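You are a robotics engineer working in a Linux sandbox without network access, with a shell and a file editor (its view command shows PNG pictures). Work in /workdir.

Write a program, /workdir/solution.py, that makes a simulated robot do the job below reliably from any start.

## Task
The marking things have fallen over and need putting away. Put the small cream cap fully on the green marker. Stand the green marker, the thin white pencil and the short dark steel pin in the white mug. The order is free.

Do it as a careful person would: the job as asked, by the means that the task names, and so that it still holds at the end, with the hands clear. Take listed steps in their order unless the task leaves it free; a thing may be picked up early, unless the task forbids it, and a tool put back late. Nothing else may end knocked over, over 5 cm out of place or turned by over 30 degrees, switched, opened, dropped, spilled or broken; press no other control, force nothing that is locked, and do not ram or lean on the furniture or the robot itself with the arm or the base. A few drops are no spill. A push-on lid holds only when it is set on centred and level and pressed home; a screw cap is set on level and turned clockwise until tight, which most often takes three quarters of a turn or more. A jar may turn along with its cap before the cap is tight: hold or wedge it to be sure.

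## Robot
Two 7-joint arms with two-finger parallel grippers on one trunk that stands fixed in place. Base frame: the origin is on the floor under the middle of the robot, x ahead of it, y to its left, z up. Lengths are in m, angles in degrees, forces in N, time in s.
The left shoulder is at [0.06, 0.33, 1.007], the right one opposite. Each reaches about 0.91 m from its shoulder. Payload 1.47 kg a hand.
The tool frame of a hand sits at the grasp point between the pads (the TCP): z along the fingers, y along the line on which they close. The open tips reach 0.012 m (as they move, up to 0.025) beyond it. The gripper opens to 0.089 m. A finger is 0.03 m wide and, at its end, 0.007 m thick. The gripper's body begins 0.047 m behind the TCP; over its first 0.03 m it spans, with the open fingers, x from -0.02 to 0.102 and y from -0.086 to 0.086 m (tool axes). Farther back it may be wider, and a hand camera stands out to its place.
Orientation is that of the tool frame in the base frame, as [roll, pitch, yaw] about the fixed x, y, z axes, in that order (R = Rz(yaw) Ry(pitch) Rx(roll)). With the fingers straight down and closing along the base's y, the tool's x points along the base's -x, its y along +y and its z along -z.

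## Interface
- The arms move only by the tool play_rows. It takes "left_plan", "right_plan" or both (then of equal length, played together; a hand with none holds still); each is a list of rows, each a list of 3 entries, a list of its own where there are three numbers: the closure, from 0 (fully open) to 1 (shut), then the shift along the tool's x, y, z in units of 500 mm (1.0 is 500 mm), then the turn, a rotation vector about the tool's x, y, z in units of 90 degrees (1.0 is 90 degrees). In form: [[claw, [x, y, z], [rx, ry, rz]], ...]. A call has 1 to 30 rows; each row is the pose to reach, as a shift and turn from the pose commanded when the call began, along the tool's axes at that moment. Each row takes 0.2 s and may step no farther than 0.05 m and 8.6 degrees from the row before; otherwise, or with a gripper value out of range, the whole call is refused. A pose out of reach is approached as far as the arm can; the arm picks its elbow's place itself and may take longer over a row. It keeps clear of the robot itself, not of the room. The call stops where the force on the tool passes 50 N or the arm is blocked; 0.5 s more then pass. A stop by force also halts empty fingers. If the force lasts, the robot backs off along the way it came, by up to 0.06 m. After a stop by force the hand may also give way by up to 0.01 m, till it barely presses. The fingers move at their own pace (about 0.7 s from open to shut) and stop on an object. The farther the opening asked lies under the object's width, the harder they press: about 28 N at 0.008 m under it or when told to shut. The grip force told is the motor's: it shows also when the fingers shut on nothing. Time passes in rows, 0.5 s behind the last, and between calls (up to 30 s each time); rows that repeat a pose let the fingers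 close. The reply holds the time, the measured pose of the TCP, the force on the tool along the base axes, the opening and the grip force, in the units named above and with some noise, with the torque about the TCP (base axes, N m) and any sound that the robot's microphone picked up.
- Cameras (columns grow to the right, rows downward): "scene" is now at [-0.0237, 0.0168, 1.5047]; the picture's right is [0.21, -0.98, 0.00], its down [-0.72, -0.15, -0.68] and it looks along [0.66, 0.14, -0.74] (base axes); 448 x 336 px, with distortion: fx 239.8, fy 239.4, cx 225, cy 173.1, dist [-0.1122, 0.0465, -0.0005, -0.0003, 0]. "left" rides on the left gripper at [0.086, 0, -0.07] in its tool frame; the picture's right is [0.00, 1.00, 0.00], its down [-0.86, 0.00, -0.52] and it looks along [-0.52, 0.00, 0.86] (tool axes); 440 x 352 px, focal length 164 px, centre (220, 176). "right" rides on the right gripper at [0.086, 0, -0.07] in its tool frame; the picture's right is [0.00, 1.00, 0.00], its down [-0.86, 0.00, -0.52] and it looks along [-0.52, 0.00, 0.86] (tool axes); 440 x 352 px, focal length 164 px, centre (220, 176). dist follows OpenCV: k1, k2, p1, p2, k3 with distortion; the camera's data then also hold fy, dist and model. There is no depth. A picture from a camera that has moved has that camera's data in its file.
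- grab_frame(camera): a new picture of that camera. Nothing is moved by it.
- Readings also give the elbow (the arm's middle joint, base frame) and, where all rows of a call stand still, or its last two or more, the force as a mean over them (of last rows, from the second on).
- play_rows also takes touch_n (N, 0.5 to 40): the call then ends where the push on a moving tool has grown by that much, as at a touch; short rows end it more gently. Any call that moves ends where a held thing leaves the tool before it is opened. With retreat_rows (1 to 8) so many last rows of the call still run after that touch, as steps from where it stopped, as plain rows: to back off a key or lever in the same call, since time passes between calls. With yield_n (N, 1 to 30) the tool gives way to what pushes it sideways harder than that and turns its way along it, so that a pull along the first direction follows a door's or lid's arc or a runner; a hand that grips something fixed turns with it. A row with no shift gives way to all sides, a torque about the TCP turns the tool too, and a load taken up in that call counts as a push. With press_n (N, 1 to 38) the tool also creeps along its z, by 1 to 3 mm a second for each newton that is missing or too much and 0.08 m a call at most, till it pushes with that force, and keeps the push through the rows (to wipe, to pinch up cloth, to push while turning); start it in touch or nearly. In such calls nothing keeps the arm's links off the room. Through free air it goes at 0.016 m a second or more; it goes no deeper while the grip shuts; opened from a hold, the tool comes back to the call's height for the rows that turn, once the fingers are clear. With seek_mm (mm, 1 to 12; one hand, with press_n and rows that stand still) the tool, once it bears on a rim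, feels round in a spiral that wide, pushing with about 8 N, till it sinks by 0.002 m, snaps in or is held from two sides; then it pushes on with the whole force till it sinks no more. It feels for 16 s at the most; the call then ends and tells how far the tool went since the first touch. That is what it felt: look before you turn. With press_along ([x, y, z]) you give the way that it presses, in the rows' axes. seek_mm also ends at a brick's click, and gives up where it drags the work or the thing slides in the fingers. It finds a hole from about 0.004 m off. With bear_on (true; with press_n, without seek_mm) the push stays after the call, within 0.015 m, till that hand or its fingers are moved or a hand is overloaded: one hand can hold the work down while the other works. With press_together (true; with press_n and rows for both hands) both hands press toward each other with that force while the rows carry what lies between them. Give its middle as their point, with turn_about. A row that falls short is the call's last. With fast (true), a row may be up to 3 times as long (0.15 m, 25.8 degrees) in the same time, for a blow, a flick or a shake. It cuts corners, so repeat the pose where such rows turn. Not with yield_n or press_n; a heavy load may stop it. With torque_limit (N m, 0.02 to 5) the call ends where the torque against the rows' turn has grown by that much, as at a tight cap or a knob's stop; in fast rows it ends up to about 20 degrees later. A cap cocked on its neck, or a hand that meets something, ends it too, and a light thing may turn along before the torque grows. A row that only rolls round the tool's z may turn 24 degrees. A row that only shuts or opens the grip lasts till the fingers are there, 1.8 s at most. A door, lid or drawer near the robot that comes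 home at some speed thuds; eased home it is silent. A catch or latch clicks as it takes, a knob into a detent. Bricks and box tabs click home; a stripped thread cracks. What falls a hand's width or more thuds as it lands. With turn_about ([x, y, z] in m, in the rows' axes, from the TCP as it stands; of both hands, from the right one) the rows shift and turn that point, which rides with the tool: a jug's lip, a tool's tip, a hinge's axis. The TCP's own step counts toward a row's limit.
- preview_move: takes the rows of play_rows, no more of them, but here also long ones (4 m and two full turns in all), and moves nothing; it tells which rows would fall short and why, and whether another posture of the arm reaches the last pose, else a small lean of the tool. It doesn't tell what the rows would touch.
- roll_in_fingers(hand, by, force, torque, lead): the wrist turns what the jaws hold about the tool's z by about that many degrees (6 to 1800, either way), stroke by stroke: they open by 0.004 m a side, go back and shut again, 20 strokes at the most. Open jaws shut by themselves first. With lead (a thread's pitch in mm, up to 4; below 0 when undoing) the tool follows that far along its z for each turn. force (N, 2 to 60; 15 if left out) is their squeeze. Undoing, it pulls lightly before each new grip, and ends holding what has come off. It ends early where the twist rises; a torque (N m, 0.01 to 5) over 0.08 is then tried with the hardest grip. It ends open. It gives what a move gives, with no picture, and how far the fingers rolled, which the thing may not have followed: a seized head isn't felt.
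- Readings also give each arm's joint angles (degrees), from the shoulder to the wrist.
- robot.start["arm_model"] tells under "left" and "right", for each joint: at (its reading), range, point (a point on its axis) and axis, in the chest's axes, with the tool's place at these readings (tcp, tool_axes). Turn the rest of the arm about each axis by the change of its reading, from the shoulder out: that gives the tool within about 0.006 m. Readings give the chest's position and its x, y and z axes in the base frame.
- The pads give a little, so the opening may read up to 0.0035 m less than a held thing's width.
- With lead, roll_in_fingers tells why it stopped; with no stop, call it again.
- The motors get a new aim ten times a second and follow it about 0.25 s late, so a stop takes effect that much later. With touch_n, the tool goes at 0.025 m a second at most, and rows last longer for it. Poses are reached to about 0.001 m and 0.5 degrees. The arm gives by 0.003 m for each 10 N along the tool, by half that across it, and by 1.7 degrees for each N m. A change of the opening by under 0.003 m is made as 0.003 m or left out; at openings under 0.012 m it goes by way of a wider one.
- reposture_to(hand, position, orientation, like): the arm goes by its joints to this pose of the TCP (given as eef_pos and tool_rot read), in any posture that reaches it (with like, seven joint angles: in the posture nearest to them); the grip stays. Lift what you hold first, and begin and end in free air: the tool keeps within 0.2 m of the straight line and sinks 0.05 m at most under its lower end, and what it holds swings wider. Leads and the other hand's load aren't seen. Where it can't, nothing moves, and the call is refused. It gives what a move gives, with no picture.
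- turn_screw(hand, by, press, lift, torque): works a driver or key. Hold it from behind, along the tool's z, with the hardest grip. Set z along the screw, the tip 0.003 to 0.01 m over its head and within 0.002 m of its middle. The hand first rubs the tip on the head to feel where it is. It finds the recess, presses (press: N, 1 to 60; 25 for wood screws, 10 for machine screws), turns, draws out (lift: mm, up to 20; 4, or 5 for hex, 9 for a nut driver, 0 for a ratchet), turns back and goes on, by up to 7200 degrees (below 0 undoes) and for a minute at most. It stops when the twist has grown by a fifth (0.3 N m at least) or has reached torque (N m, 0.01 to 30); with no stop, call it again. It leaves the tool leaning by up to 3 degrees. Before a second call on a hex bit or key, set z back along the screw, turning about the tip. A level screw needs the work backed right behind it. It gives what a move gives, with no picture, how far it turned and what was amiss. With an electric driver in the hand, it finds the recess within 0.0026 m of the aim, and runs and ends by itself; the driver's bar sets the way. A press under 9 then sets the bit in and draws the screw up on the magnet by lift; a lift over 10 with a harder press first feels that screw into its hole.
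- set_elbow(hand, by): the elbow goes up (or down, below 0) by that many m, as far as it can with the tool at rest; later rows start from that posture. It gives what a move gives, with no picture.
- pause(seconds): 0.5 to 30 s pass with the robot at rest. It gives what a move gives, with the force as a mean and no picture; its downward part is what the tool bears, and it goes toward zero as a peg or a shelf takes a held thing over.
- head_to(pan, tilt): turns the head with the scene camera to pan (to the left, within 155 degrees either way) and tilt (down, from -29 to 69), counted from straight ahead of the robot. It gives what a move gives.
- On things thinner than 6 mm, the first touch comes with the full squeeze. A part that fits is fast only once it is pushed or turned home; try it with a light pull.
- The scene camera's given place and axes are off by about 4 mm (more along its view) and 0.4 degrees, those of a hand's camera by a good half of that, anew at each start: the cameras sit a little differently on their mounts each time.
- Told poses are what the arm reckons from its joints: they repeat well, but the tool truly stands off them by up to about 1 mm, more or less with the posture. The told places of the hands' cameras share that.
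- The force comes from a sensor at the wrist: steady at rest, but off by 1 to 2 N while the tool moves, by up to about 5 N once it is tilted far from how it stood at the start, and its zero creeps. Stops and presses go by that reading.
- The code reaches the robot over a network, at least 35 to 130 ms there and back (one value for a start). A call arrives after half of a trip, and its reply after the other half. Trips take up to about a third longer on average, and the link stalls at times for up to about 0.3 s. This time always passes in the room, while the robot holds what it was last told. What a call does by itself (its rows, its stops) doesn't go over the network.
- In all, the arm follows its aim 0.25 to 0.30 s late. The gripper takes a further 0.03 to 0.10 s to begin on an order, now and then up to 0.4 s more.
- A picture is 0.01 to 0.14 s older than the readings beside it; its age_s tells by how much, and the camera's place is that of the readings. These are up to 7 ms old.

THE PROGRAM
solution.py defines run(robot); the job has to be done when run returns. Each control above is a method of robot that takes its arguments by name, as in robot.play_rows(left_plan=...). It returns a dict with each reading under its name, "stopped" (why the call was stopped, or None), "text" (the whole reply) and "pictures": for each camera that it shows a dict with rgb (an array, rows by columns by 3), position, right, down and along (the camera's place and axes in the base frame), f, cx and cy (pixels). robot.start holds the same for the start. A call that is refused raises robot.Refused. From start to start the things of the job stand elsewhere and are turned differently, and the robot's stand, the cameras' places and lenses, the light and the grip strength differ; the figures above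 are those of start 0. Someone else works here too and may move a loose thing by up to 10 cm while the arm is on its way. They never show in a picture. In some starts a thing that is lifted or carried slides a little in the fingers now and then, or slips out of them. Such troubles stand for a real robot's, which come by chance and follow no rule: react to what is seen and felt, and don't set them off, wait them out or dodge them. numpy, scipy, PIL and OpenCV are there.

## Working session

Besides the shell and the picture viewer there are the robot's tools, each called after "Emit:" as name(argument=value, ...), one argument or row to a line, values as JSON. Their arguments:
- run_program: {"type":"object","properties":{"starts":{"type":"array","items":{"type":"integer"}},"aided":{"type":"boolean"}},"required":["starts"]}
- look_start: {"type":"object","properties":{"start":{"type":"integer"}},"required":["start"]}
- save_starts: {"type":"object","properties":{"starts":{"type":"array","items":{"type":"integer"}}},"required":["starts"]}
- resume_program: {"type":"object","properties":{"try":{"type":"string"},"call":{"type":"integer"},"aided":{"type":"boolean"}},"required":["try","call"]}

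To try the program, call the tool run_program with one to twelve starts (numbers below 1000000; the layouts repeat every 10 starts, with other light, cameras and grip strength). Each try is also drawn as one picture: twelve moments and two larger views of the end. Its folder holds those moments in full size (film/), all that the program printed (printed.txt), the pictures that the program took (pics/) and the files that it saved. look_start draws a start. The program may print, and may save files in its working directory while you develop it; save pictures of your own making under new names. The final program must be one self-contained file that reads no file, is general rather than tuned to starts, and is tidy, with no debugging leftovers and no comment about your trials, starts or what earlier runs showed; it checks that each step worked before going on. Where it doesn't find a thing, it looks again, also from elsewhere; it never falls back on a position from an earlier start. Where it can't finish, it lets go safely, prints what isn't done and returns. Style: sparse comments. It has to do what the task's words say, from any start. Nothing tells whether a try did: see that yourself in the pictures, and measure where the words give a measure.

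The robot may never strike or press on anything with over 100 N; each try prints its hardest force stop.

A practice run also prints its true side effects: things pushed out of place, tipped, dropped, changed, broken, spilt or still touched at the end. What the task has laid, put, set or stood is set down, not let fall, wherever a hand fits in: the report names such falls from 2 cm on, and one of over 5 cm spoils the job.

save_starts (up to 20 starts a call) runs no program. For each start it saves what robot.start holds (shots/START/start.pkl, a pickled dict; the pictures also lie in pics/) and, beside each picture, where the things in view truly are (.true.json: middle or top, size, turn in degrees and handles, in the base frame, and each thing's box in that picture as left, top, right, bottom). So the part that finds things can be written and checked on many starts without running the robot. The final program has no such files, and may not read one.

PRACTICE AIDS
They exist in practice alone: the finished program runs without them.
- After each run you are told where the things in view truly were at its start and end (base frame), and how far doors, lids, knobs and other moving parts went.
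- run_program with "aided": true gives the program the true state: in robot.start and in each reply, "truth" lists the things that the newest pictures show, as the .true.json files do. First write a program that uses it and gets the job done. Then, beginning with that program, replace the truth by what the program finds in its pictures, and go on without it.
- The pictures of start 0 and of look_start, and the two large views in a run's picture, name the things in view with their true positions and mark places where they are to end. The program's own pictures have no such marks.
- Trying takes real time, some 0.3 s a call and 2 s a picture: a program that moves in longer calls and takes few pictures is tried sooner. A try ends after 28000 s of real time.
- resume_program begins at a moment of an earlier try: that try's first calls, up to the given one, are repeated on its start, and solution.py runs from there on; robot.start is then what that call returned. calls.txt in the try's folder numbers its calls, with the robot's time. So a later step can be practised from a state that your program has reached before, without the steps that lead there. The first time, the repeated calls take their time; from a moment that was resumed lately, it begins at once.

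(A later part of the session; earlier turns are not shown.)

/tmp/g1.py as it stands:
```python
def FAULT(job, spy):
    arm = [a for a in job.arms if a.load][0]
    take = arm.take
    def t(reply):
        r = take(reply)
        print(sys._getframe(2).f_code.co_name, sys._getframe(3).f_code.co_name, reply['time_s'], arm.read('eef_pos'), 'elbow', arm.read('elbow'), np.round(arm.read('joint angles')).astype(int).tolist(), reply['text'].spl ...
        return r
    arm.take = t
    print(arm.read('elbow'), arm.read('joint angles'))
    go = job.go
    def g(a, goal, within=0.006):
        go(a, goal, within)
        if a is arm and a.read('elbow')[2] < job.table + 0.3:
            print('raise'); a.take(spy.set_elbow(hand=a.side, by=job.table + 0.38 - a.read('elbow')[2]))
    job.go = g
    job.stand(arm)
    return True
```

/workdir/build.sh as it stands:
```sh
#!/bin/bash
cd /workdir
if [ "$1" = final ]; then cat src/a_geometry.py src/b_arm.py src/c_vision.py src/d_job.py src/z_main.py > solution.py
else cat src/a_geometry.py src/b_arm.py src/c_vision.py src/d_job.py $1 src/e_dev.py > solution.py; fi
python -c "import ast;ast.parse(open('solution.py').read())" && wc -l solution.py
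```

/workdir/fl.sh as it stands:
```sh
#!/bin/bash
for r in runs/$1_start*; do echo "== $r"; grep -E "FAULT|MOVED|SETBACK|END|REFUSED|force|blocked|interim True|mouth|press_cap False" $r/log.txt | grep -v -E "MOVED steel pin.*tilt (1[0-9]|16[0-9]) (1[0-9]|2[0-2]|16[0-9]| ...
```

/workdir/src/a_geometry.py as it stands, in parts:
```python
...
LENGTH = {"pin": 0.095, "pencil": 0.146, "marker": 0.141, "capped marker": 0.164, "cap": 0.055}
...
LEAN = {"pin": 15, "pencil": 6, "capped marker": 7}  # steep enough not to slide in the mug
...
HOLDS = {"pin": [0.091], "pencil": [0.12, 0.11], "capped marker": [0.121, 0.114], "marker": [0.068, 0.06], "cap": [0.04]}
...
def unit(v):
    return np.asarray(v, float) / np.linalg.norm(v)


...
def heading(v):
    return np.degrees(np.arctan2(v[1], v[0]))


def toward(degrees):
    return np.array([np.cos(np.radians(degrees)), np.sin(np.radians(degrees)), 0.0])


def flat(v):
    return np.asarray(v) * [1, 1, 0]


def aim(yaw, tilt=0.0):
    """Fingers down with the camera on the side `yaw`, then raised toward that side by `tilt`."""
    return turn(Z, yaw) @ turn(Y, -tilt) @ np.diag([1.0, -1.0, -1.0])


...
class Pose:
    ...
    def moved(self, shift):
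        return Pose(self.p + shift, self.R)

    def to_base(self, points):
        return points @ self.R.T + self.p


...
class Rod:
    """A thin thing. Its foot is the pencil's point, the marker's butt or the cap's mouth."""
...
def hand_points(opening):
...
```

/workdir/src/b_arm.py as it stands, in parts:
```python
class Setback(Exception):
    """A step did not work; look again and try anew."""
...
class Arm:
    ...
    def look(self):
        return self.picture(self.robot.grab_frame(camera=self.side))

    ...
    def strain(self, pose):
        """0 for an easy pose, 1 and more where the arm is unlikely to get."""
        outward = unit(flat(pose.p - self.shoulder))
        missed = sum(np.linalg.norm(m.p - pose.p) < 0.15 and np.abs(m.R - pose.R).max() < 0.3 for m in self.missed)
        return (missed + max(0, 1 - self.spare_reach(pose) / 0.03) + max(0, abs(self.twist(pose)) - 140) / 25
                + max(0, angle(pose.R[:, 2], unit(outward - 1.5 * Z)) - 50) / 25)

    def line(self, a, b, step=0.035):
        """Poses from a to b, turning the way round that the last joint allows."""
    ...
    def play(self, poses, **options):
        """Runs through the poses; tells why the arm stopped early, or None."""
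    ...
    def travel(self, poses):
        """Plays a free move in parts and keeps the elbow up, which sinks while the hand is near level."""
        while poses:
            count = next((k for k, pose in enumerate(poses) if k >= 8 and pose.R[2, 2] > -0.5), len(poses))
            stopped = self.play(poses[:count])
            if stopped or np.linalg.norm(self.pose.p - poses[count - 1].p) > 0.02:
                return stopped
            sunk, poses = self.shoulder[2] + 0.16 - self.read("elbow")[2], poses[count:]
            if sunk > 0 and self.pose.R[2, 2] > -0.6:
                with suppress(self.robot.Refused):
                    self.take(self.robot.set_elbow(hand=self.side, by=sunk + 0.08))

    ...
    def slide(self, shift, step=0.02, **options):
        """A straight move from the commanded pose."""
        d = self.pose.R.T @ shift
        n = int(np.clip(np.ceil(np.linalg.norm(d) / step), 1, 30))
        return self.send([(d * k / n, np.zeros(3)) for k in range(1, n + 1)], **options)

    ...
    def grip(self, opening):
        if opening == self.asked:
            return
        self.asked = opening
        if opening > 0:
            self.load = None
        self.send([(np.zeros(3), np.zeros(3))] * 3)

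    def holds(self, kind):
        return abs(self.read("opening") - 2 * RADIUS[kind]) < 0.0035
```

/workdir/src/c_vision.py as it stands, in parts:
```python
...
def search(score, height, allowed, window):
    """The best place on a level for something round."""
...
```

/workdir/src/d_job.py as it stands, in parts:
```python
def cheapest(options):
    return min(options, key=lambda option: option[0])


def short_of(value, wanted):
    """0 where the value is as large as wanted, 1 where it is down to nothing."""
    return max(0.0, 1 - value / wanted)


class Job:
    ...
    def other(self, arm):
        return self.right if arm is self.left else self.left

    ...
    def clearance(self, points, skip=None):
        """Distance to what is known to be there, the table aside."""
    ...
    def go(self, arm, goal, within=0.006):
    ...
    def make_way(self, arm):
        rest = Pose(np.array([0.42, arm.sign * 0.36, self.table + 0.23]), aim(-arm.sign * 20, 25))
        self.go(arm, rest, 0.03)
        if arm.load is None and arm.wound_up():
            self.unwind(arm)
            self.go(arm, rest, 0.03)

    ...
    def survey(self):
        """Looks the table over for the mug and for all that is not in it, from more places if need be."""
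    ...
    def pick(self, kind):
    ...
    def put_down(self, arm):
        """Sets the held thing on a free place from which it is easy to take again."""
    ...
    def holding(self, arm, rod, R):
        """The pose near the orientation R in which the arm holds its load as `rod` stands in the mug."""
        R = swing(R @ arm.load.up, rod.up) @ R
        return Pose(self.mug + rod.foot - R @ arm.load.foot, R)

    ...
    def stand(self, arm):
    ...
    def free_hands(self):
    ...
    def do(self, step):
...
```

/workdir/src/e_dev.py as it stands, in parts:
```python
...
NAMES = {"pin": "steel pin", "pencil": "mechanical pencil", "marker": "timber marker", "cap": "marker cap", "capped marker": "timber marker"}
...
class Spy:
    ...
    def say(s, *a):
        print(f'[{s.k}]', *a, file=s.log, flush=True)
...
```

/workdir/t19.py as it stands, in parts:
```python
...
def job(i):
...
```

```bash
cd /workdir && grep -n -i "lean" src_v1/* exp*.py /tmp/e?.py /tmp/x?.py /tmp/g1.py | cut -c1-220 | head -30; ls runs/024_start31 | head -8; python t22.py 024 2>&1 | cut -c1-90 | head -24; for r in 009 011 014; do for d in runs/${r}_*; do grep -h -E "^(\[[0-9]+\] )?END" $d/printed.txt $d/log.txt 2>/dev/null | cut -c1-140; done; echo; done
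```

```text
src_v1/d_job.py:26:        """Distance to the space round the mug that its handle or what leans in it may take up."""
src_v1/d_job.py:163:        """Ways to set the held thing down in the mug so that it leans steeply against the rim."""
src_v1/d_job.py:165:        lean = LEAN[load.kind]
src_v1/d_job.py:167:        out = MUG_INNER - RADIUS[load.kind] - GAP[load.kind] - depth * np.tan(np.radians(lean))
src_v1/d_job.py:170:            up = turn(Z, side) @ turn(Y, lean) @ Z
src_v1/e_aided.py:3:LEAN = {"pin": float(rng.choice([12, 19])), "pencil": float(rng.choice([5, 8, 11])), "capped marker": float(rng.choice([5, 8, 11]))}
src_v1/e_aided.py:24:        print(LEAN, GAP)
src_v1/e_aided.py:61:        print('FINAL', LEAN, GAP, {k: (v['tilt'], v['foot_top_z']) for k, v in self.T().items()})
exp4.py:12:    for name, L, s, r, head, a, b, lean in [('steel pin', .095, .09, .005, 0, 0.002, -0.004, 19), ('mechanical pencil', .146, .112, .0035, 60, 0.008, 0.004, 17)]:
exp4.py:25:        R = ori(head, 90 - lean)
/tmp/e1.py:3:('LEAN = {"pin": 15, "pencil": 6, "capped marker": 6}', 'LEAN = {"pin": 15, "pencil": 4, "capped marker": 6}'),
/tmp/e3.py:38:        """Leans the thing on the rim and draws the open fingers straight back, as rising ones would catch a clip."""
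calls.txt
ck000_survey.txt
ck018_cap_marker.txt
ck018_pick.txt
ck029_pick.txt
ck070_put_down.txt
ck075_pick.txt
ck087_stand.txt
capped 024_start39 right 5.7 5 9 y·lean 0.49 z·lean 0.87 err along,lat [0.1, -0.7] mugerr 
capped 024_start31 left 5.8 6 9 y·lean 0.69 z·lean 0.72 err along,lat [0.1, 1.8] mugerr [-
capped 024_start36 left 6.0 6 12 y·lean 0.78 z·lean 0.62 err along,lat [-0.6, 0.5] mugerr 
capped 024_start37 left 6.2 6 7 y·lean 0.85 z·lean 0.52 err along,lat [0.5, 0.6] mugerr [-
capped 024_start40 left 5.7 5 7 y·lean 0.89 z·lean 0.44 err along,lat [0.4, -0.6] mugerr [
capped 024_start34 left 6.2 6 15 y·lean 0.98 z·lean 0.19 err along,lat [-1.2, 0.6] mugerr 
capped 024_start38 right 5.8 5 90 y·lean 0.77 z·lean 0.62 err along,lat [0.9, -0.4] mugerr
capped 024_start35 left 6.3 6 41 y·lean 0.87 z·lean 0.47 err along,lat [-0.7, -0.7] mugerr
capped 024_start32 left 6.1 6 90 y·lean 0.89 z·lean 0.44 err along,lat [1.1, 0.2] mugerr [
capped 024_start33 left 5.9 6 40 y·lean 0.94 z·lean 0.32 err along,lat [0.8, 0.2] mugerr [
pencil 024_start34 left 4.0 4 4 y·lean 0.06 z·lean 1.0 err along,lat [-0.4, 0.8] mugerr [0
pencil 024_start31 left 4.2 3 4 y·lean 0.07 z·lean 1.0 err along,lat [-0.0, 2.0] mugerr [0
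pencil 024_start37 left 3.9 3 5 y·lean 0.08 z·lean 1.0 err along,lat [-1.0, 0.5] mugerr [0
pencil 024_start35 left 4.0 4 6 y·lean 0.09 z·lean 0.99 err along,lat [-0.4, 0.2] mugerr [
pencil 024_start39 right 4.1 5 5 y·lean 0.73 z·lean 0.68 err along,lat [1.9, -1.1] mugerr 
pencil 024_start32 left 4.0 4 5 y·lean 0.79 z·lean 0.61 err along,lat [0.1, -0.6] mugerr [
pencil 024_start38 right 4.1 4 5 y·lean 0.99 z·lean 0.09 err along,lat [0.3, -0.9] mugerr 
pencil 024_start40 right 4.2 3 43 y·lean 0.1 z·lean 0.99 err along,lat [0.4, -0.8] mugerr 
pencil 024_start36 right 4.2 4 42 y·lean 0.15 z·lean 0.99 err along,lat [1.0, 1.2] mugerr 
pencil 024_start33 left 3.9 4 42 y·lean 0.94 z·lean 0.33 err along,lat [-1.1, 0.3] mugerr 

[778] END {'timber marker': (89, [0.868, 0.886]), 'water mug': (0, [0.87, 0.95]), 'mechanical pencil': (90, [0.868, 0.88]), 'steel pin': (90
[357] END {'timber marker': (7, [0.874, 1.016]), 'water mug': (0, [0.87, 0.95]), 'mechanical pencil': (43, [0.871, 0.984]), 'steel pin': (16
[429] END {'timber marker': (42, [0.873, 0.987]), 'water mug': (0, [0.87, 0.95]), 'mechanical pencil': (173, [0.874, 1.02]), 'steel pin': (1
[518] END {'timber marker': (58, [1.062, 1.147]), 'water mug': (0, [0.87, 0.95]), 'mechanical pencil': (170, [0.873, 1.019]), 'steel pin': (
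[324] END {'timber marker': (7, [0.874, 1.016]), 'water mug': (0, [0.87, 0.95]), 'mechanical pencil': (136, [0.872, 0.985]), 'steel pin': (1
[183] END {'timber marker': (44, [0.879, 0.993]), 'water mug': (0, [0.87, 0.95]), 'mechanical pencil': (41, [0.871, 0.988]), 'steel pin': (1
[429] END {'timber marker': (7, [0.874, 1.016]), 'water mug': (0, [0.87, 0.95]), 'mechanical pencil': (6, [0.873, 1.02]), 'steel pin': (162,
[231] END {'timber marker': (7, [0.874, 1.016]), 'water mug': (0, [0.87, 0.95]), 'mechanical pencil': (5, [0.874, 1.02]), 'steel pin': (19, 
[702] END {'timber marker': (41, [0.872, 0.989]), 'water mug': (0, [0.87, 0.95]), 'mechanical pencil': (33, [0.871, 0.998]), 'steel pin': (1
[153] END {'timber marker': (40, [0.873, 0.99]), 'water mug': (0, [0.87, 0.95]), 'mechanical pencil': (42, [0.872, 0.987]), 'steel pin': (16

[253] END {'marker': (84, 0.991), 'mug': (0, 0.87), 'pencil': (9, 0.873), 'pin': (163, 0.873), 'cap': (84, 1.003)} cpu 52 time 412.1
[167] END {'marker': (5, 0.874), 'mug': (0, 0.87), 'pencil': (8, 0.873), 'pin': (162, 0.874), 'cap': (5, 0.981)} cpu 27 time 282.9
[192] END {'marker': (8, 0.874), 'mug': (0, 0.87), 'pencil': (43, 0.871), 'pin': (18, 0.874), 'cap': (8, 0.981), 'plate': (0, 0.857)} cpu 47
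[196] END {'marker': (7, 0.874), 'mug': (0, 0.87), 'pencil': (44, 0.872), 'pin': (159, 0.873), 'cap': (7, 0.981), 'plate': (0, 0.857)} cpu 5
[221] END {'marker': (6, 0.874), 'mug': (0, 0.87), 'pencil': (6, 0.874), 'pin': (161, 0.873), 'cap': (6, 0.981)} cpu 65 time 388.0
[173] END {'marker': (7, 0.874), 'mug': (0, 0.87), 'pencil': (7, 0.874), 'pin': (18, 0.874), 'cap': (7, 0.981)} cpu 30 time 293.9
```

```bash
cd /workdir && cat > /tmp/f4.py <<'EOF'
def take_out(job, spy, arm, kind):
    rod = job.stood.pop(kind); t = spy.T[NAMES[kind]]; m = spy.T['water mug']
    job.mug = flat(m['centre']) - 0.016 * toward(m['yaw']) + job.table * Z
    L = LENGTH['marker' if kind != 'pencil' else kind]
    c = np.array(t['centre']) - job.mug
    up = unit(c - rod.foot) if t['tilt'] < 25 else unit(flat(rod.up)) * np.sin(np.radians(t['tilt'])) + Z * np.cos(np.radians(t['tilt']))
    rod = Rod(kind, c - up * L / 2, up); opts = []
    ahead = heading(job.mug - arm.shoulder)
    for s, sw, tilt in product((HOLDS[kind][0], HOLDS[kind][0] + 0.015), (20, 30, 37, 44, 60), (90, 70)):
        arm.load = Rod(kind, np.array([-s, 0, 0.018]), X); pose = job.holding(arm, rod, aim(ahead - arm.sign * sw, tilt)); pts = pose.to_base(hand_points(0.035))
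        opts.append((arm.strain(pose) + 2 * short_of(job.clearance(pts).min(), 0.008) + short_of(pts[:, 2].min() - job.table, 0.03) + 10 * (s - 0.12) + abs(sw - 37) / 200, s, pose))
    _, s, pose = cheapest(opts); arm.load = None; job.stood[kind] = rod
    arm.grip(0.035); back = pose.moved(-0.07 * pose.R[:, 2] + 0.01 * Z); job.go(arm, back); del job.stood[kind]
    arm.play(arm.line(arm.pose, pose, 0.01)); arm.grip(0)
    if not arm.holds(kind): raise Setback('missed')
    arm.load = Rod(kind, np.array([-s, 0, 0.018]), X)
    arm.slide(0.11 * rod.up, 0.01); arm.slide(0.02 * Z)
    return t['tilt'] < 25 and s == HOLDS[kind][0]

def FAULT(job, spy):
    import os, re
    n = int(re.search(r'start(\d+)', os.getcwd()).group(1)); rng = np.random.default_rng(n)
    stances = job.stances; noise = {}
    def noisy(arm, avoid):
        for c, rod, pose in stances(arm, avoid): yield c + noise.setdefault(round(heading(rod.up)), rng.random() * 0.5), rod, pose
    job.stances = noisy
    arm = None; job.survey(); fails = 0; trial = 0
    while trial < TRIALS and fails < 4:
        try:
            if KIND == 'capped marker' and not job.capped: job.do('cap')
            if arm is None:
                if KIND in job.stood:
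                    arm = job.left if job.mug[1] > -0.03 else job.right; job.make_way(job.other(arm)); take_out(job, spy, arm, KIND); job.put_down(arm)
                arm = job.pick(KIND)
            LEAN[KIND] = lean = LEANS[(trial + n) % len(LEANS)]; noise.clear(); trial += 1
            job.stand(arm); R = arm.pose.R
            first = spy.T[NAMES[KIND]]['tilt']; spy.pause(seconds=5); job.other(arm).look()
            t = spy.T[NAMES[KIND]]
            spy.say('TRIAL', KIND.split()[-1], lean, first, t['tilt'], round(abs(unit(flat(job.stood[KIND].up)) @ R[:, 1]), 2), round(heading(np.array(t['centre']) - job.mug) - spy.T['water mug']['yaw']) % 360)
            if not take_out(job, spy, arm, KIND): job.make_way(job.other(arm)); job.put_down(arm); arm = None
        except Setback as e:
            spy.say('SB', e); fails += 1; arm = None; job.stood = {}
            try: job.free_hands(); job.survey()
            except Setback: pass
    return True
EOF
(echo "KIND='pencil'; LEANS=[6,11,15,19]; TRIALS=12"; cat /tmp/f4.py) > /tmp/extra.py; ./build.sh /tmp/extra.py
```

```text
1545 solution.py
```

Emit:
run_program(
  starts=[82,84,85,86],
  aided=true,
)

```text
start 82: the program ran to its end; ended at 708 s after 388 calls; force stops 0; side effects: none; picture: runs/038_start82/film.png
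truly, at the start (base frame, m): timber marker middle [0.521, 0.109, 0.876], turned -90.0 degrees; water mug middle [0.691, 0.088, 0.91], turned 169.0 degrees; mechanical pencil middle [0.493, -0.011, 0.874], turned -90.0 degrees; steel pin middle [0.497, -0.11, 0.875], turned -90.0 degrees; marker cap middle [0.53, -0.181, 0.897], turned -90.0 degrees
truly, at the end (base frame, m): timber marker middle [0.521, 0.109, 0.876], turned -90.0 degrees; water mug middle [0.697, 0.079, 0.91], turned 165.0 degrees; mechanical pencil middle [0.648, -0.035, 0.874], turned 10.0 degrees; steel pin middle [0.497, -0.11, 0.875], turned -90.0 degrees; marker cap middle [0.53, -0.181, 0.897], turned -90.0 degrees; pale end board middle [0.683, 0.335, 0.879], turned -128.0 degrees

start 84: the program ran to its end; ended at 740 s after 418 calls; force stops 0; side effects: none; picture: runs/038_start84/film.png
truly, at the start (base frame, m): timber marker middle [0.521, 0.159, 0.876], turned -90.0 degrees; water mug middle [0.687, -0.006, 0.91], turned -157.0 degrees; mechanical pencil middle [0.493, 0.039, 0.874], turned -90.0 degrees; steel pin middle [0.497, -0.06, 0.875], turned -90.0 degrees; marker cap middle [0.53, -0.131, 0.897], turned -90.0 degrees
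truly, at the end (base frame, m): timber marker middle [0.521, 0.159, 0.876], turned -90.0 degrees; water mug middle [0.704, 0.005, 0.91], turned -152.0 degrees; mechanical pencil middle [0.511, 0.028, 0.874], turned 121.0 degrees; steel pin middle [0.497, -0.06, 0.875], turned -90.0 degrees; marker cap middle [0.53, -0.131, 0.897], turned -90.0 degrees; pale end board middle [0.683, 0.385, 0.879], turned -128.0 degrees

start 85: the program ran to its end; ended at 311 s after 169 calls; force stops 0; side effects: none; picture: runs/038_start85/film.png
truly, at the start (base frame, m): timber marker middle [0.471, 0.209, 0.876], turned -90.0 degrees; water mug middle [0.587, -0.067, 0.91], turned -50.0 degrees; mechanical pencil middle [0.443, 0.089, 0.874], turned -90.0 degrees; steel pin middle [0.447, -0.01, 0.875], turned -90.0 degrees; marker cap middle [0.48, -0.081, 0.897], turned -90.0 degrees
truly, at the end (base frame, m): timber marker middle [0.471, 0.209, 0.876], turned -90.0 degrees; water mug middle [0.587, -0.067, 0.91], turned -50.0 degrees; mechanical pencil middle [0.582, -0.069, 0.927], turned -160.0 degrees; steel pin middle [0.447, -0.01, 0.875], turned -90.0 degrees; pale end board middle [0.633, 0.435, 0.879], turned -128.0 degrees; marker cap middle [0.48, -0.081, 0.897], turned -90.0 degrees

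start 86: the program ran to its end; ended at 823 s after 467 calls; force stops 0; side effects: pencil is still touched; picture: runs/038_start86/film.png
truly, at the start (base frame, m): timber marker middle [0.521, 0.159, 0.876], turned -90.0 degrees; water mug middle [0.659, -0.048, 0.91], turned 91.0 degrees; mechanical pencil middle [0.493, 0.039, 0.874], turned -90.0 degrees; steel pin middle [0.498, -0.06, 0.875], turned -90.0 degrees; marker cap middle [0.53, -0.131, 0.897], turned -90.0 degrees
truly, at the end (base frame, m): timber marker middle [0.521, 0.159, 0.876], turned -90.0 degrees; water mug middle [0.675, -0.025, 0.91], turned 93.0 degrees; mechanical pencil middle [0.668, 0.013, 1.071], turned -3.0 degrees; steel pin middle [0.498, -0.06, 0.875], turned -90.0 degrees; marker cap middle [0.53, -0.131, 0.897], turned -90.0 degrees; pale end board middle [0.683, 0.385, 0.879], turned -128.0 degrees
```

```bash
cd /workdir; grep -h TRIAL runs/038*/log.txt | cut -d' ' -f3- | sort -k2,2n -k4,4n | awk '{printf "%s:%s>%s(y%s a%s) ", $2,$3,$4,$5,$6; if (NR%6==0) print ""}'; echo; grep -h -E "SB|CRASH" runs/038*/log.txt | cut -c1-100
```

```text
6:6>6(y0.02 a347) 6:6>6(y0.05 a98) 6:6>6(y0.18 a216) 6:6>6(y0.42 a299) 6:6>6(y0.42 a300) 6:6>6(y0.79 a138) 
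6:43>43(y0.94 a314) 11:8>8(y0.52 a314) 11:10>10(y0.14 a330) 11:10>10(y0.55 a113) 11:10>10(y0.64 a342) 11:11>11(y0.09 a246) 
11:11>11(y0.11 a102) 11:12>12(y0.32 a334) 11:12>12(y0.56 a196) 15:14>14(y0.12 a225) 15:14>14(y0.51 a335) 15:14>14(y0.54 a131) 
15:15>15(y0.67 a342) 15:43>43(y0.38 a227) 15:43>43(y0.58 a121) 15:44>44(y0.02 a335) 15:44>44(y0.02 a339) 15:44>44(y0.1 a132) 
19:43>43(y0.37 a207) 19:44>44(y0.02 a333) 19:44>44(y0.08 a206) 19:44>44(y0.09 a124) 19:44>44(y0.1 a337) 19:44>44(y0.15 a215) 
19:44>44(y0.23 a157) 19:44>44(y0.29 a306) 
[116] SB the pencil slipped out of the left hand
[193] SB missed
[314] SB missed
[372] SB the pencil slipped out of the left hand
[76] SB missed
[101] SB the right hand did not get there (out of reach)
[124] SB the right hand did not get there (out of reach)
[147] SB the right hand did not get there (out of reach)
[187] SB missed
```

```bash
cd /workdir && sed -i 's/fails < 4/fails < 10/' /tmp/f4.py && (echo "KIND='pencil'; LEANS=[6,8,10,12]; TRIALS=32"; cat /tmp/f4.py) > /tmp/extra.py; ./build.sh /tmp/extra.py
```

```text
1545 solution.py
```

Emit:
run_program(
  starts=[80,81,83,84,86,88],
  aided=true,
)

```text
start 80: the program ran to its end; ended at 2012 s after 1173 calls; force stops 0; side effects: water mug was pushed out of place; picture: runs/039_start80/film.png
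truly, at the start (base frame, m): timber marker middle [0.521, 0.159, 0.876], turned -90.0 degrees; water mug middle [0.679, -0.086, 0.91], turned -148.0 degrees; mechanical pencil middle [0.493, 0.039, 0.874], turned -90.0 degrees; steel pin middle [0.497, -0.06, 0.875], turned -90.0 degrees; marker cap middle [0.53, -0.131, 0.897], turned -90.0 degrees
truly, at the end (base frame, m): timber marker middle [0.521, 0.159, 0.876], turned -90.0 degrees; water mug middle [0.711, -0.042, 0.91], turned -138.0 degrees; mechanical pencil middle [0.511, 0.031, 0.874], turned 120.0 degrees; steel pin middle [0.497, -0.06, 0.875], turned -90.0 degrees; marker cap middle [0.53, -0.131, 0.897], turned -90.0 degrees; pale end board middle [0.683, 0.385, 0.879], turned -128.0 degrees

start 81: the program ran to its end; ended at 2195 s after 1237 calls; force stops 0; side effects: pencil is still touched; picture: runs/039_start81/film.png
truly, at the start (base frame, m): timber marker middle [0.571, 0.209, 0.876], turned -90.0 degrees; water mug middle [0.734, -0.041, 0.91], turned -142.0 degrees; mechanical pencil middle [0.543, 0.089, 0.874], turned -90.0 degrees; steel pin middle [0.547, -0.01, 0.875], turned -90.0 degrees; marker cap middle [0.58, -0.081, 0.897], turned -90.0 degrees
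truly, at the end (base frame, m): timber marker middle [0.571, 0.209, 0.876], turned -90.0 degrees; water mug middle [0.768, -0.045, 0.91], turned -157.0 degrees; mechanical pencil middle [0.82, -0.011, 1.075], turned -118.0 degrees; steel pin middle [0.547, -0.01, 0.875], turned -90.0 degrees; marker cap middle [0.58, -0.081, 0.897], turned -90.0 degrees; pale end board middle [0.733, 0.435, 0.879], turned -128.0 degrees

start 83: the program ran to its end; ended at 835 s after 434 calls; force stops 0; side effects: none; picture: runs/039_start83/film.png
truly, at the start (base frame, m): timber marker middle [0.571, 0.209, 0.876], turned -90.0 degrees; water mug middle [0.723, 0.044, 0.91], turned 83.0 degrees; mechanical pencil middle [0.543, 0.089, 0.874], turned -90.0 degrees; steel pin middle [0.547, -0.01, 0.875], turned -90.0 degrees; marker cap middle [0.58, -0.081, 0.897], turned -90.0 degrees
truly, at the end (base frame, m): timber marker middle [0.571, 0.209, 0.876], turned -90.0 degrees; water mug middle [0.73, 0.03, 0.91], turned 82.0 degrees; mechanical pencil middle [0.731, 0.031, 0.928], turned 165.0 degrees; steel pin middle [0.547, -0.01, 0.875], turned -90.0 degrees; marker cap middle [0.58, -0.081, 0.897], turned -90.0 degrees; pale end board middle [0.733, 0.435, 0.879], turned -128.0 degrees

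start 84: the program ran to its end; ended at 1661 s after 891 calls; force stops 0; side effects: none; picture: runs/039_start84/film.png
truly, at the start (base frame, m): timber marker middle [0.521, 0.159, 0.876], turned -90.0 degrees; water mug middle [0.687, -0.006, 0.91], turned -157.0 degrees; mechanical pencil middle [0.493, 0.039, 0.874], turned -90.0 degrees; steel pin middle [0.497, -0.06, 0.875], turned -90.0 degrees; marker cap middle [0.53, -0.131, 0.897], turned -90.0 degrees
truly, at the end (base frame, m): timber marker middle [0.521, 0.159, 0.876], turned -90.0 degrees; water mug middle [0.722, 0.008, 0.91], turned -163.0 degrees; mechanical pencil middle [0.74, 0.029, 0.928], turned -179.0 degrees; steel pin middle [0.497, -0.06, 0.875], turned -90.0 degrees; marker cap middle [0.53, -0.131, 0.897], turned -90.0 degrees; pale end board middle [0.683, 0.385, 0.879], turned -128.0 degrees

start 86: the program ran to its end; ended at 666 s after 350 calls; force stops 0; side effects: none; picture: runs/039_start86/film.png
truly, at the start (base frame, m): timber marker middle [0.521, 0.159, 0.876], turned -90.0 degrees; water mug middle [0.659, -0.048, 0.91], turned 91.0 degrees; mechanical pencil middle [0.493, 0.039, 0.874], turned -90.0 degrees; steel pin middle [0.498, -0.06, 0.875], turned -90.0 degrees; marker cap middle [0.53, -0.131, 0.897], turned -90.0 degrees
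truly, at the end (base frame, m): timber marker middle [0.521, 0.159, 0.876], turned -90.0 degrees; water mug middle [0.662, -0.041, 0.91], turned 92.0 degrees; mechanical pencil middle [0.653, -0.064, 0.927], turned -25.0 degrees; steel pin middle [0.498, -0.06, 0.875], turned -90.0 degrees; marker cap middle [0.53, -0.131, 0.897], turned -90.0 degrees; pale end board middle [0.683, 0.385, 0.879], turned -128.0 degrees

start 88: the program ran to its end; ended at 1775 s after 1019 calls; force stops 0; side effects: water mug was pushed out of place; pencil is still touched; picture: runs/039_start88/film.png
truly, at the start (base frame, m): timber marker middle [0.521, 0.159, 0.876], turned -90.0 degrees; water mug middle [0.684, -0.114, 0.91], turned 117.0 degrees; mechanical pencil middle [0.493, 0.039, 0.874], turned -90.0 degrees; steel pin middle [0.497, -0.06, 0.875], turned -90.0 degrees; marker cap middle [0.53, -0.131, 0.897], turned -90.0 degrees
truly, at the end (base frame, m): timber marker middle [0.521, 0.159, 0.876], turned -90.0 degrees; water mug middle [0.734, -0.067, 0.91], turned 131.0 degrees; mechanical pencil middle [0.773, -0.021, 1.069], turned -160.0 degrees; steel pin middle [0.497, -0.06, 0.875], turned -90.0 degrees; marker cap middle [0.53, -0.131, 0.897], turned -90.0 degrees; pale end board middle [0.683, 0.385, 0.879], turned -128.0 degrees
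```

```bash
cd /workdir; cat > tr.sh <<'EOF'
#!/bin/bash
for p in "$@"; do grep -h TRIAL runs/${p}_*/log.txt; done | python -c "
import sys,collections
D=collections.defaultdict(list)
for l in sys.stdin:
    w=l.split(); D[w[2],w[3]].append((int(w[5]),float(w[6])))
for k in sorted(D,key=lambda k:(k[0],k[1].zfill(5))):
    v=D[k]; f=lambda t:25<t<155
    print(k,'slid',sum(f(t) for t,y in v),'of',len(v),'| y<0.5:',sum(f(t) for t,y in v if y<0.5),'of',sum(y<0.5 for t,y in v),'| kept',sorted(collections.Counter(t for t,y in v if not f(t)).items()))
"
EOF
chmod +x tr.sh; ./tr.sh 039; grep -h -E "SB|CRASH" runs/039*/log.txt | cut -d' ' -f2- | cut -c1-100 | sort | uniq -c
```

```text
('pencil', '6') slid 3 of 32 | y<0.5: 3 of 23 | kept [(3, 1), (4, 3), (5, 2), (6, 10), (7, 7), (8, 5), (9, 1)]
('pencil', '8') slid 3 of 30 | y<0.5: 3 of 23 | kept [(6, 3), (7, 8), (8, 5), (9, 7), (10, 2), (11, 2)]
('pencil', '10') slid 5 of 31 | y<0.5: 2 of 20 | kept [(8, 1), (9, 3), (10, 8), (11, 8), (12, 5), (13, 1)]
('pencil', '12') slid 13 of 32 | y<0.5: 9 of 21 | kept [(9, 1), (11, 2), (12, 7), (13, 2), (14, 7)]
     12 SB missed
     17 SB the left hand did not get there (out of reach)
      3 SB the pencil slipped out of the left hand
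      6 SB the pencil slipped out of the right hand
     12 SB the right hand did not get there (out of reach)
```

```bash
cd /workdir && grep -H -B1 -E "SETBACK.*get there" runs/039*/log.txt runs/038*/log.txt | sed 's/log.txt//; s/runs.//' | cut -c1-250 | head -40; grep -h -E "force|blocked" runs/039*/log.txt | cut -c1-120 | head
```

```text
(no output)
```

```bash
cd /workdir && sed -i 's/LEAN = {"pin": 15, "pencil": 6,/LEAN = {"pin": 15, "pencil": 7,/' src/a_geometry.py && sed -i 's/            count = next((k for k, pose in enumerate(poses) if k >= 8/            count = next((k for k, pose in enumerate(poses) if k >= 8/' src/b_arm.py && ./build.sh /tmp/f2.py
```

```text
1519 solution.py
```

Emit:
run_program(
  starts=[64,65,66,67,68,69,72,51,52,53],
  aided=true,
)

```text
start 64: the program ran to its end; ended at 896 s after 549 calls; force stops 0; side effects: none; picture: runs/040_start64/film.png
truly, at the start (base frame, m): timber marker middle [0.521, 0.159, 0.876], turned -90.0 degrees; water mug middle [0.687, -0.006, 0.91], turned -157.0 degrees; mechanical pencil middle [0.493, 0.039, 0.874], turned -90.0 degrees; steel pin middle [0.498, -0.06, 0.875], turned -90.0 degrees; marker cap middle [0.53, -0.131, 0.897], turned -90.0 degrees
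truly, at the end (base frame, m): timber marker middle [0.718, -0.073, 0.877], turned -78.0 degrees; water mug middle [0.689, -0.008, 0.91], turned -155.0 degrees; mechanical pencil middle [0.719, -0.031, 0.946], turned -150.0 degrees; steel pin middle [0.644, -0.009, 0.916], turned 57.0 degrees; pale end board middle [0.683, 0.385, 0.879], turned -128.0 degrees
the pin slipped out of the right hand; looking again
the pin slipped out of the left hand; looking again
the pin is not to be seen; looking again
the pin is not to be seen; looking again
the capped marker slipped out of the left hand; looking again
the capped marker is not to be seen; looking again
the capped marker is not to be seen; looking again
Not done: the pin is not in the mug
Not done: the capped marker is not in the mug

start 65: the program ran to its end; ended at 541 s after 323 calls; force stops 0; side effects: none; picture: runs/040_start65/film.png
truly, at the start (base frame, m): timber marker middle [0.471, 0.209, 0.876], turned -90.0 degrees; water mug middle [0.587, -0.067, 0.91], turned -50.0 degrees; mechanical pencil middle [0.443, 0.089, 0.874], turned -90.0 degrees; steel pin middle [0.447, -0.01, 0.875], turned -90.0 degrees; marker cap middle [0.48, -0.081, 0.897], turned -90.0 degrees
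truly, at the end (base frame, m): timber marker middle [0.556, -0.078, 0.945], turned -165.0 degrees; water mug middle [0.587, -0.068, 0.91], turned -50.0 degrees; mechanical pencil middle [0.585, -0.089, 0.946], turned -156.0 degrees; steel pin middle [0.589, -0.035, 0.921], turned 165.0 degrees; pale end board middle [0.633, 0.435, 0.879], turned -128.0 degrees; marker cap middle [0.549, -0.082, 1.01], turned 132.0 degrees
the cap slipped out of the right hand; looking again
the pin slipped out of the right hand; looking again

start 66: the program ran to its end; ended at 400 s after 230 calls; force stops 0; side effects: none; picture: runs/040_start66/film.png
truly, at the start (base frame, m): timber marker middle [0.521, 0.159, 0.876], turned -90.0 degrees; water mug middle [0.659, -0.048, 0.91], turned 91.0 degrees; mechanical pencil middle [0.493, 0.039, 0.874], turned -90.0 degrees; steel pin middle [0.498, -0.06, 0.875], turned -90.0 degrees; marker cap middle [0.53, -0.131, 0.897], turned -90.0 degrees
truly, at the end (base frame, m): timber marker middle [0.655, -0.113, 0.945], turned -149.0 degrees; water mug middle [0.653, -0.071, 0.91], turned 66.0 degrees; mechanical pencil middle [0.628, -0.09, 0.929], turned -50.0 degrees; steel pin middle [0.645, -0.074, 0.916], turned -43.0 degrees; pale end board middle [0.683, 0.385, 0.879], turned -128.0 degrees; marker cap middle [0.656, -0.121, 1.01], turned -163.0 degrees
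the pin has moved; looking again
the mug is not where it was; looking again

start 67: the program ran to its end; ended at 372 s after 227 calls; force stops 0; side effects: none; picture: runs/040_start67/film.png
truly, at the start (base frame, m): timber marker middle [0.571, 0.159, 0.876], turned -90.0 degrees; water mug middle [0.741, 0.015, 0.91], turned 37.0 degrees; mechanical pencil middle [0.543, 0.039, 0.874], turned -90.0 degrees; steel pin middle [0.547, -0.06, 0.875], turned -90.0 degrees; marker cap middle [0.58, -0.131, 0.897], turned -90.0 degrees
truly, at the end (base frame, m): timber marker middle [0.741, 0.012, 0.931], turned 167.0 degrees; water mug middle [0.741, 0.012, 0.91], turned 38.0 degrees; mechanical pencil middle [0.748, 0.004, 0.93], turned 144.0 degrees; steel pin middle [0.74, 0.026, 0.921], turned -40.0 degrees; pale end board middle [0.733, 0.385, 0.879], turned -128.0 degrees
the pencil slipped out of the left hand; looking again
the capped marker slipped out of the left hand; looking again

start 68: the program ran to its end; ended at 457 s after 247 calls; force stops 0; side effects: marker/cap was dropped, not set down; marker was dropped, not set down; picture: runs/040_start68/film.png
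truly, at the start (base frame, m): timber marker middle [0.521, 0.159, 0.876], turned -90.0 degrees; water mug middle [0.684, -0.114, 0.91], turned 117.0 degrees; mechanical pencil middle [0.493, 0.039, 0.874], turned -90.0 degrees; steel pin middle [0.497, -0.06, 0.875], turned -90.0 degrees; marker cap middle [0.53, -0.131, 0.897], turned -90.0 degrees
truly, at the end (base frame, m): timber marker middle [0.721, -0.121, 0.945], turned 177.0 degrees; water mug middle [0.684, -0.111, 0.91], turned 116.0 degrees; mechanical pencil middle [0.691, -0.091, 0.946], turned -34.0 degrees; steel pin middle [0.707, -0.107, 0.921], turned -58.0 degrees; pale end board middle [0.683, 0.385, 0.879], turned -128.0 degrees; marker cap middle [0.728, -0.121, 1.01], turned 169.0 degrees
the pin slipped out of the right hand; looking again
the capped marker slipped out of the right hand; looking again

start 69: the program ran to its end; ended at 564 s after 311 calls; force stops 0; side effects: none; picture: runs/040_start69/film.png
truly, at the start (base frame, m): timber marker middle [0.521, 0.109, 0.876], turned -90.0 degrees; water mug middle [0.641, -0.198, 0.91], turned -14.0 degrees; mechanical pencil middle [0.493, -0.011, 0.874], turned -90.0 degrees; steel pin middle [0.497, -0.11, 0.875], turned -90.0 degrees; marker cap middle [0.53, -0.181, 0.897], turned -90.0 degrees
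truly, at the end (base frame, m): timber marker middle [0.601, -0.193, 0.937], turned -63.0 degrees; water mug middle [0.64, -0.195, 0.91], turned -15.0 degrees; mechanical pencil middle [0.639, -0.202, 0.928], turned 27.0 degrees; steel pin middle [0.632, -0.214, 0.921], turned 32.0 degrees; marker cap middle [0.572, -0.212, 0.993], turned 156.0 degrees; pale end board middle [0.683, 0.335, 0.879], turned -128.0 degrees
the cap slipped out of the right hand; looking again
the cap is not where it seemed to be; looking again
the pencil slipped out of the right hand; looking again

start 72: the program ran to its end; ended at 657 s after 393 calls; force stops 0; side effects: none; picture: runs/040_start72/film.png
truly, at the start (base frame, m): timber marker middle [0.521, 0.109, 0.876], turned -90.0 degrees; water mug middle [0.691, 0.088, 0.91], turned 169.0 degrees; mechanical pencil middle [0.493, -0.011, 0.874], turned -90.0 degrees; steel pin middle [0.497, -0.11, 0.875], turned -90.0 degrees; marker cap middle [0.53, -0.181, 0.897], turned -90.0 degrees
truly, at the end (base frame, m): timber marker middle [0.685, 0.064, 0.945], turned -106.0 degrees; water mug middle [0.692, 0.088, 0.91], turned 168.0 degrees; mechanical pencil middle [0.739, 0.094, 0.947], turned -140.0 degrees; steel pin middle [0.719, 0.062, 0.921], turned -163.0 degrees; pale end board middle [0.683, 0.335, 0.879], turned -128.0 degrees; marker cap middle [0.678, 0.058, 1.01], turned -155.0 degrees
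the cap does not go on; looking again
the pin slipped out of the left hand; looking again
the pencil slipped out of the left hand; looking again

start 51: the program ran to its end; ended at 1337 s after 790 calls; force stops 0; side effects: none; picture: runs/040_start51/film.png
truly, at the start (base frame, m): timber marker middle [0.571, 0.209, 0.876], turned -90.0 degrees; water mug middle [0.734, -0.041, 0.91], turned -142.0 degrees; mechanical pencil middle [0.543, 0.089, 0.874], turned -90.0 degrees; steel pin middle [0.548, -0.01, 0.875], turned -90.0 degrees; marker cap middle [0.58, -0.081, 0.897], turned -90.0 degrees
truly, at the end (base frame, m): timber marker middle [0.738, -0.058, 0.945], turned -130.0 degrees; water mug middle [0.747, -0.045, 0.91], turned -142.0 degrees; mechanical pencil middle [0.775, -0.066, 0.947], turned -149.0 degrees; steel pin middle [0.712, 0.035, 0.875], turned -39.0 degrees; pale end board middle [0.733, 0.435, 0.879], turned -128.0 degrees; marker cap middle [0.732, -0.062, 1.01], turned 65.0 degrees
the marker slipped out of the left hand; looking again
the cap slipped out of the right hand; looking again
the cap is not where it seemed to be; looking again
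the cap is not where it seemed to be; looking again
the cap does not go on; looking again
the pin slipped out of the right hand; looking again
the left hand did not get there (out of reach); looking again
the left hand did not get there (out of reach); looking again
the fingers met something on their way to the pin; looking again
the right hand did not get there (out of reach); looking again
the left hand did not get there (out of reach); looking again
the left hand did not get there (out of reach); looking again
the fingers met something on their way to the pin; looking again
Not done: the pin is not in the mug

start 52: the program ran to its end; ended at 325 s after 199 calls; force stops 0; side effects: none; picture: runs/040_start52/film.png
truly, at the start (base frame, m): timber marker middle [0.521, 0.109, 0.876], turned -90.0 degrees; water mug middle [0.691, 0.088, 0.91], turned 169.0 degrees; mechanical pencil middle [0.493, -0.011, 0.874], turned -90.0 degrees; steel pin middle [0.498, -0.11, 0.875], turned -90.0 degrees; marker cap middle [0.53, -0.181, 0.897], turned -90.0 degrees
truly, at the end (base frame, m): timber marker middle [0.738, 0.085, 0.945], turned -128.0 degrees; water mug middle [0.692, 0.088, 0.91], turned 168.0 degrees; mechanical pencil middle [0.717, 0.076, 0.927], turned -121.0 degrees; steel pin middle [0.719, 0.065, 0.92], turned -162.0 degrees; pale end board middle [0.683, 0.335, 0.879], turned -128.0 degrees; marker cap middle [0.745, 0.085, 1.01], turned -140.0 degrees
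the pencil slipped out of the left hand; looking again

start 53: the program ran to its end; ended at 374 s after 259 calls; force stops 0; side effects: none; picture: runs/040_start53/film.png
truly, at the start (base frame, m): timber marker middle [0.571, 0.209, 0.876], turned -90.0 degrees; water mug middle [0.723, 0.044, 0.91], turned 83.0 degrees; mechanical pencil middle [0.543, 0.089, 0.874], turned -90.0 degrees; steel pin middle [0.547, -0.01, 0.875], turned -90.0 degrees; marker cap middle [0.58, -0.081, 0.897], turned -90.0 degrees
truly, at the end (base frame, m): timber marker middle [0.751, 0.02, 0.945], turned -80.0 degrees; water mug middle [0.723, 0.044, 0.91], turned 83.0 degrees; mechanical pencil middle [0.703, -0.001, 0.946], turned -154.0 degrees; steel pin middle [0.732, 0.007, 0.921], turned 43.0 degrees; pale end board middle [0.733, 0.435, 0.879], turned -128.0 degrees
the marker has moved; looking again
```

```bash
cd /workdir; ./fl.sh 040 40 | grep -v -E "MOVED|mouth" | cut -c1-170
```

```text
== runs/040_start51
[0] FAULT plan {('marker'): 2, ('pin'): 3}
[46] FAULT drop marker [0.566 0.02  0.966]
[48] SETBACK cap_marker the marker slipped out of the left hand
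[71] done choose_grasp marker right marker interim True cost 1.10 yaw -71
[73] done choose_grasp marker right marker interim True cost 1.36 yaw -68
[115] SETBACK cap_marker the cap slipped out of the right hand
[151] done choose_grasp cap right cap interim True cost 9.20 yaw -5
[153] SETBACK pick the cap is not where it seemed to be
[190] done choose_grasp cap right cap interim True cost 7.50 yaw 3
[192] SETBACK pick the cap is not where it seemed to be
[229] done choose_grasp cap right pin interim True cost 1.66 yaw -1
[231] done choose_grasp cap right pin interim True cost 1.66 yaw -0
[252] done choose_grasp cap right cap interim True cost 1.63 yaw 16
[296] done press_cap False
[304] done press_cap False
[313] done press_cap False
[337] done press_cap False
[359] done press_cap False
[367] done press_cap False
[368] SETBACK cap_marker the cap does not go on
[484] FAULT drop pin [ 0.667 -0.024  1.078]
[486] SETBACK stand the pin slipped out of the right hand
[517] SETBACK grasp the left hand did not get there (out of reach)
[534] done choose_grasp pin left pin interim True cost 4.23 yaw -129
[536] done choose_grasp pin left pin interim True cost 4.25 yaw -128
[548] SETBACK grasp the left hand did not get there (out of reach)
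[565] done choose_grasp pin right pin interim True cost 4.39 yaw 51
[567] done choose_grasp pin right pin interim True cost 4.44 yaw 51
Not done: the pin is not in the mug
== runs/040_start52
[0] FAULT plan {('pin'): 4, ('pencil'): 3}
[126] FAULT drop pencil [0.728 0.092 1.107]
[128] SETBACK stand the pencil slipped out of the left hand
[199] END {'marker': (7, 0.874), 'mug': (0, 0.87), 'pencil': (44, 0.871), 'pin': (20, 0.874), 'cap': (7, 0.981), 'plate': (0, 0.857)} low 1.1609 cpu 40 time 324.9
== runs/040_start53
[0] FAULT plan {('pencil'): 5, ('cap'): 4}
[23] SETBACK grasp the marker has moved
[74] FAULT drop cap [ 0.603 -0.043  1.078]
[80] done press_cap False
[92] done press_cap False
[101] done press_cap False
[125] done press_cap False
[259] END {'marker': (7, 0.874), 'mug': (0, 0.87), 'pencil': (7, 0.873), 'pin': (164, 0.874), 'cap': (7, 0.981)} low 1.1367 cpu 38 time 374.4
== runs/040_start64
[0] FAULT plan {('capped marker'): 5, ('pin'): 2}
[96] SETBACK stand the pin slipped out of the right hand
[125] FAULT drop pin [ 0.599 -0.012  1.077]
[127] SETBACK stand the pin slipped out of the left hand
[363] FAULT drop capped marker [ 0.666 -0.008  1.106]
[365] SETBACK stand the capped marker slipped out of the left hand
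[549] END {'marker': (90, 0.869), 'mug': (0, 0.87), 'pencil': (7, 0.874), 'pin': (160, 0.87), 'cap': (90, 0.87), 'plate': (0, 0.857)} low 1.0898 cpu 147 time 895.6
Not done: the pin is not in the mug
Not done: the capped marker is not in the mug
== runs/040_start65
[0] FAULT plan {('cap'): 3, ('pin'): 2}
[47] FAULT drop cap [ 0.507 -0.025  1.082]
[67] SETBACK press_cap the cap slipped out of the right hand
[102] done choose_grasp cap right pin interim True cost 2.07 yaw 180
[104] done choose_grasp cap right pin interim True cost 2.06 yaw 180
[126] done choose_grasp cap right cap interim True cost 2.49 yaw 121
[204] FAULT drop pin [ 0.482 -0.032  1.046]
[206] SETBACK stand the pin slipped out of the right hand
[323] END {'marker': (7, 0.874), 'mug': (0, 0.87), 'pencil': (8, 0.873), 'pin': (163, 0.874), 'cap': (7, 0.981)} low 1.2221 cpu 54 time 541.0
== runs/040_start66
[0] FAULT plan {('pin'): 5, ('pencil'): 4}
[85] SETBACK grasp the pin has moved
[123] FAULT drop pin [ 0.665 -0.072  1.078]
[155] FAULT drop pencil [ 0.642 -0.078  1.097]
[167] SETBACK stand the mug is not where it was
[230] END {'marker': (6, 0.874), 'mug': (0, 0.87), 'pencil': (41, 0.871), 'pin': (146, 0.873), 'cap': (6, 0.982)} low 1.1129 cpu 53 time 400.3
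== runs/040_start67
[0] FAULT plan {('pencil'): 1, ('capped marker'): 4}
[112] done choose_grasp pencil left pencil interim True cost 1.32 yaw -0
[115] done choose_grasp pencil left pencil interim True cost 1.06 yaw -0
[125] FAULT drop pencil [ 0.536 -0.02   0.922]
[127] SETBACK put_down the pencil slipped out of the left hand
[194] FAULT drop capped marker [0.753 0.01  1.109]
[196] SETBACK stand the capped marker slipped out of the left hand
[227] END {'marker': (41, 0.872), 'mug': (0, 0.87), 'pencil': (41, 0.872), 'pin': (17, 0.874), 'cap': (42, 0.953), 'plate': (0, 0.857)} low 1.177 cpu 48 time 371.8
== runs/040_start68
[0] FAULT plan {('marker'): 5, ('capped marker'): 3}
[82] SETBACK grasp the pin slipped out of the right hand
[177] FAULT drop capped marker [ 0.626 -0.138  1.162]
[179] SETBACK stand the capped marker slipped out of the right hand
[247] END {'marker': (7, 0.874), 'mug': (0, 0.87), 'pencil': (7, 0.873), 'pin': (18, 0.874), 'cap': (7, 0.981)} low 1.1179 cpu 56 time 457.4
== runs/040_start69
[0] FAULT plan {('cap'): 3, ('capped marker'): 7}
[45] FAULT drop cap [ 0.554 -0.122  1.085]
[50] SETBACK cap_marker the cap slipped out of the right hand
[85] done choose_grasp cap right cap interim True cost 9.20 yaw -0
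[87] SETBACK pick the cap is not where it seemed to be
[225] SETBACK stand the pencil slipped out of the right hand
[311] END {'marker': (31, 0.873), 'mug': (0, 0.87), 'pencil': (43, 0.871), 'pin': (163, 0.874), 'cap': (31, 0.964)} low 1.1118 cpu 82 time 563.5
== runs/040_start72
[0] FAULT plan {('pencil'): 1, ('pin'): 3}
[57] done press_cap False
[69] done press_cap False
[83] done press_cap False
[94] done press_cap False
[106] done press_cap False
[120] done press_cap False
[121] SETBACK cap_marker the cap does not go on
[222] FAULT drop pin [0.711 0.075 1.078]
[224] SETBACK stand the pin slipped out of the left hand
[261] FAULT drop pencil [0.609 0.069 1.046]
[263] SETBACK stand the pencil slipped out of the left hand
[279] done choose_grasp pencil left capped marker interim True cost 3.07 yaw -30
[281] done choose_grasp pencil left capped marker interim True cost 3.07 yaw -30
[295] done choose_grasp pencil right pencil interim True cost 3.07 yaw 165
[298] done choose_grasp pencil right pencil interim True cost 3.09 yaw 165
[393] END {'marker': (7, 0.874), 'mug': (0, 0.87), 'pencil': (7, 0.873), 'pin': (13, 0.874), 'cap': (7, 0.981), 'plate': (0, 0.857)} low 1.0611 cpu 73 time 656.8
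```

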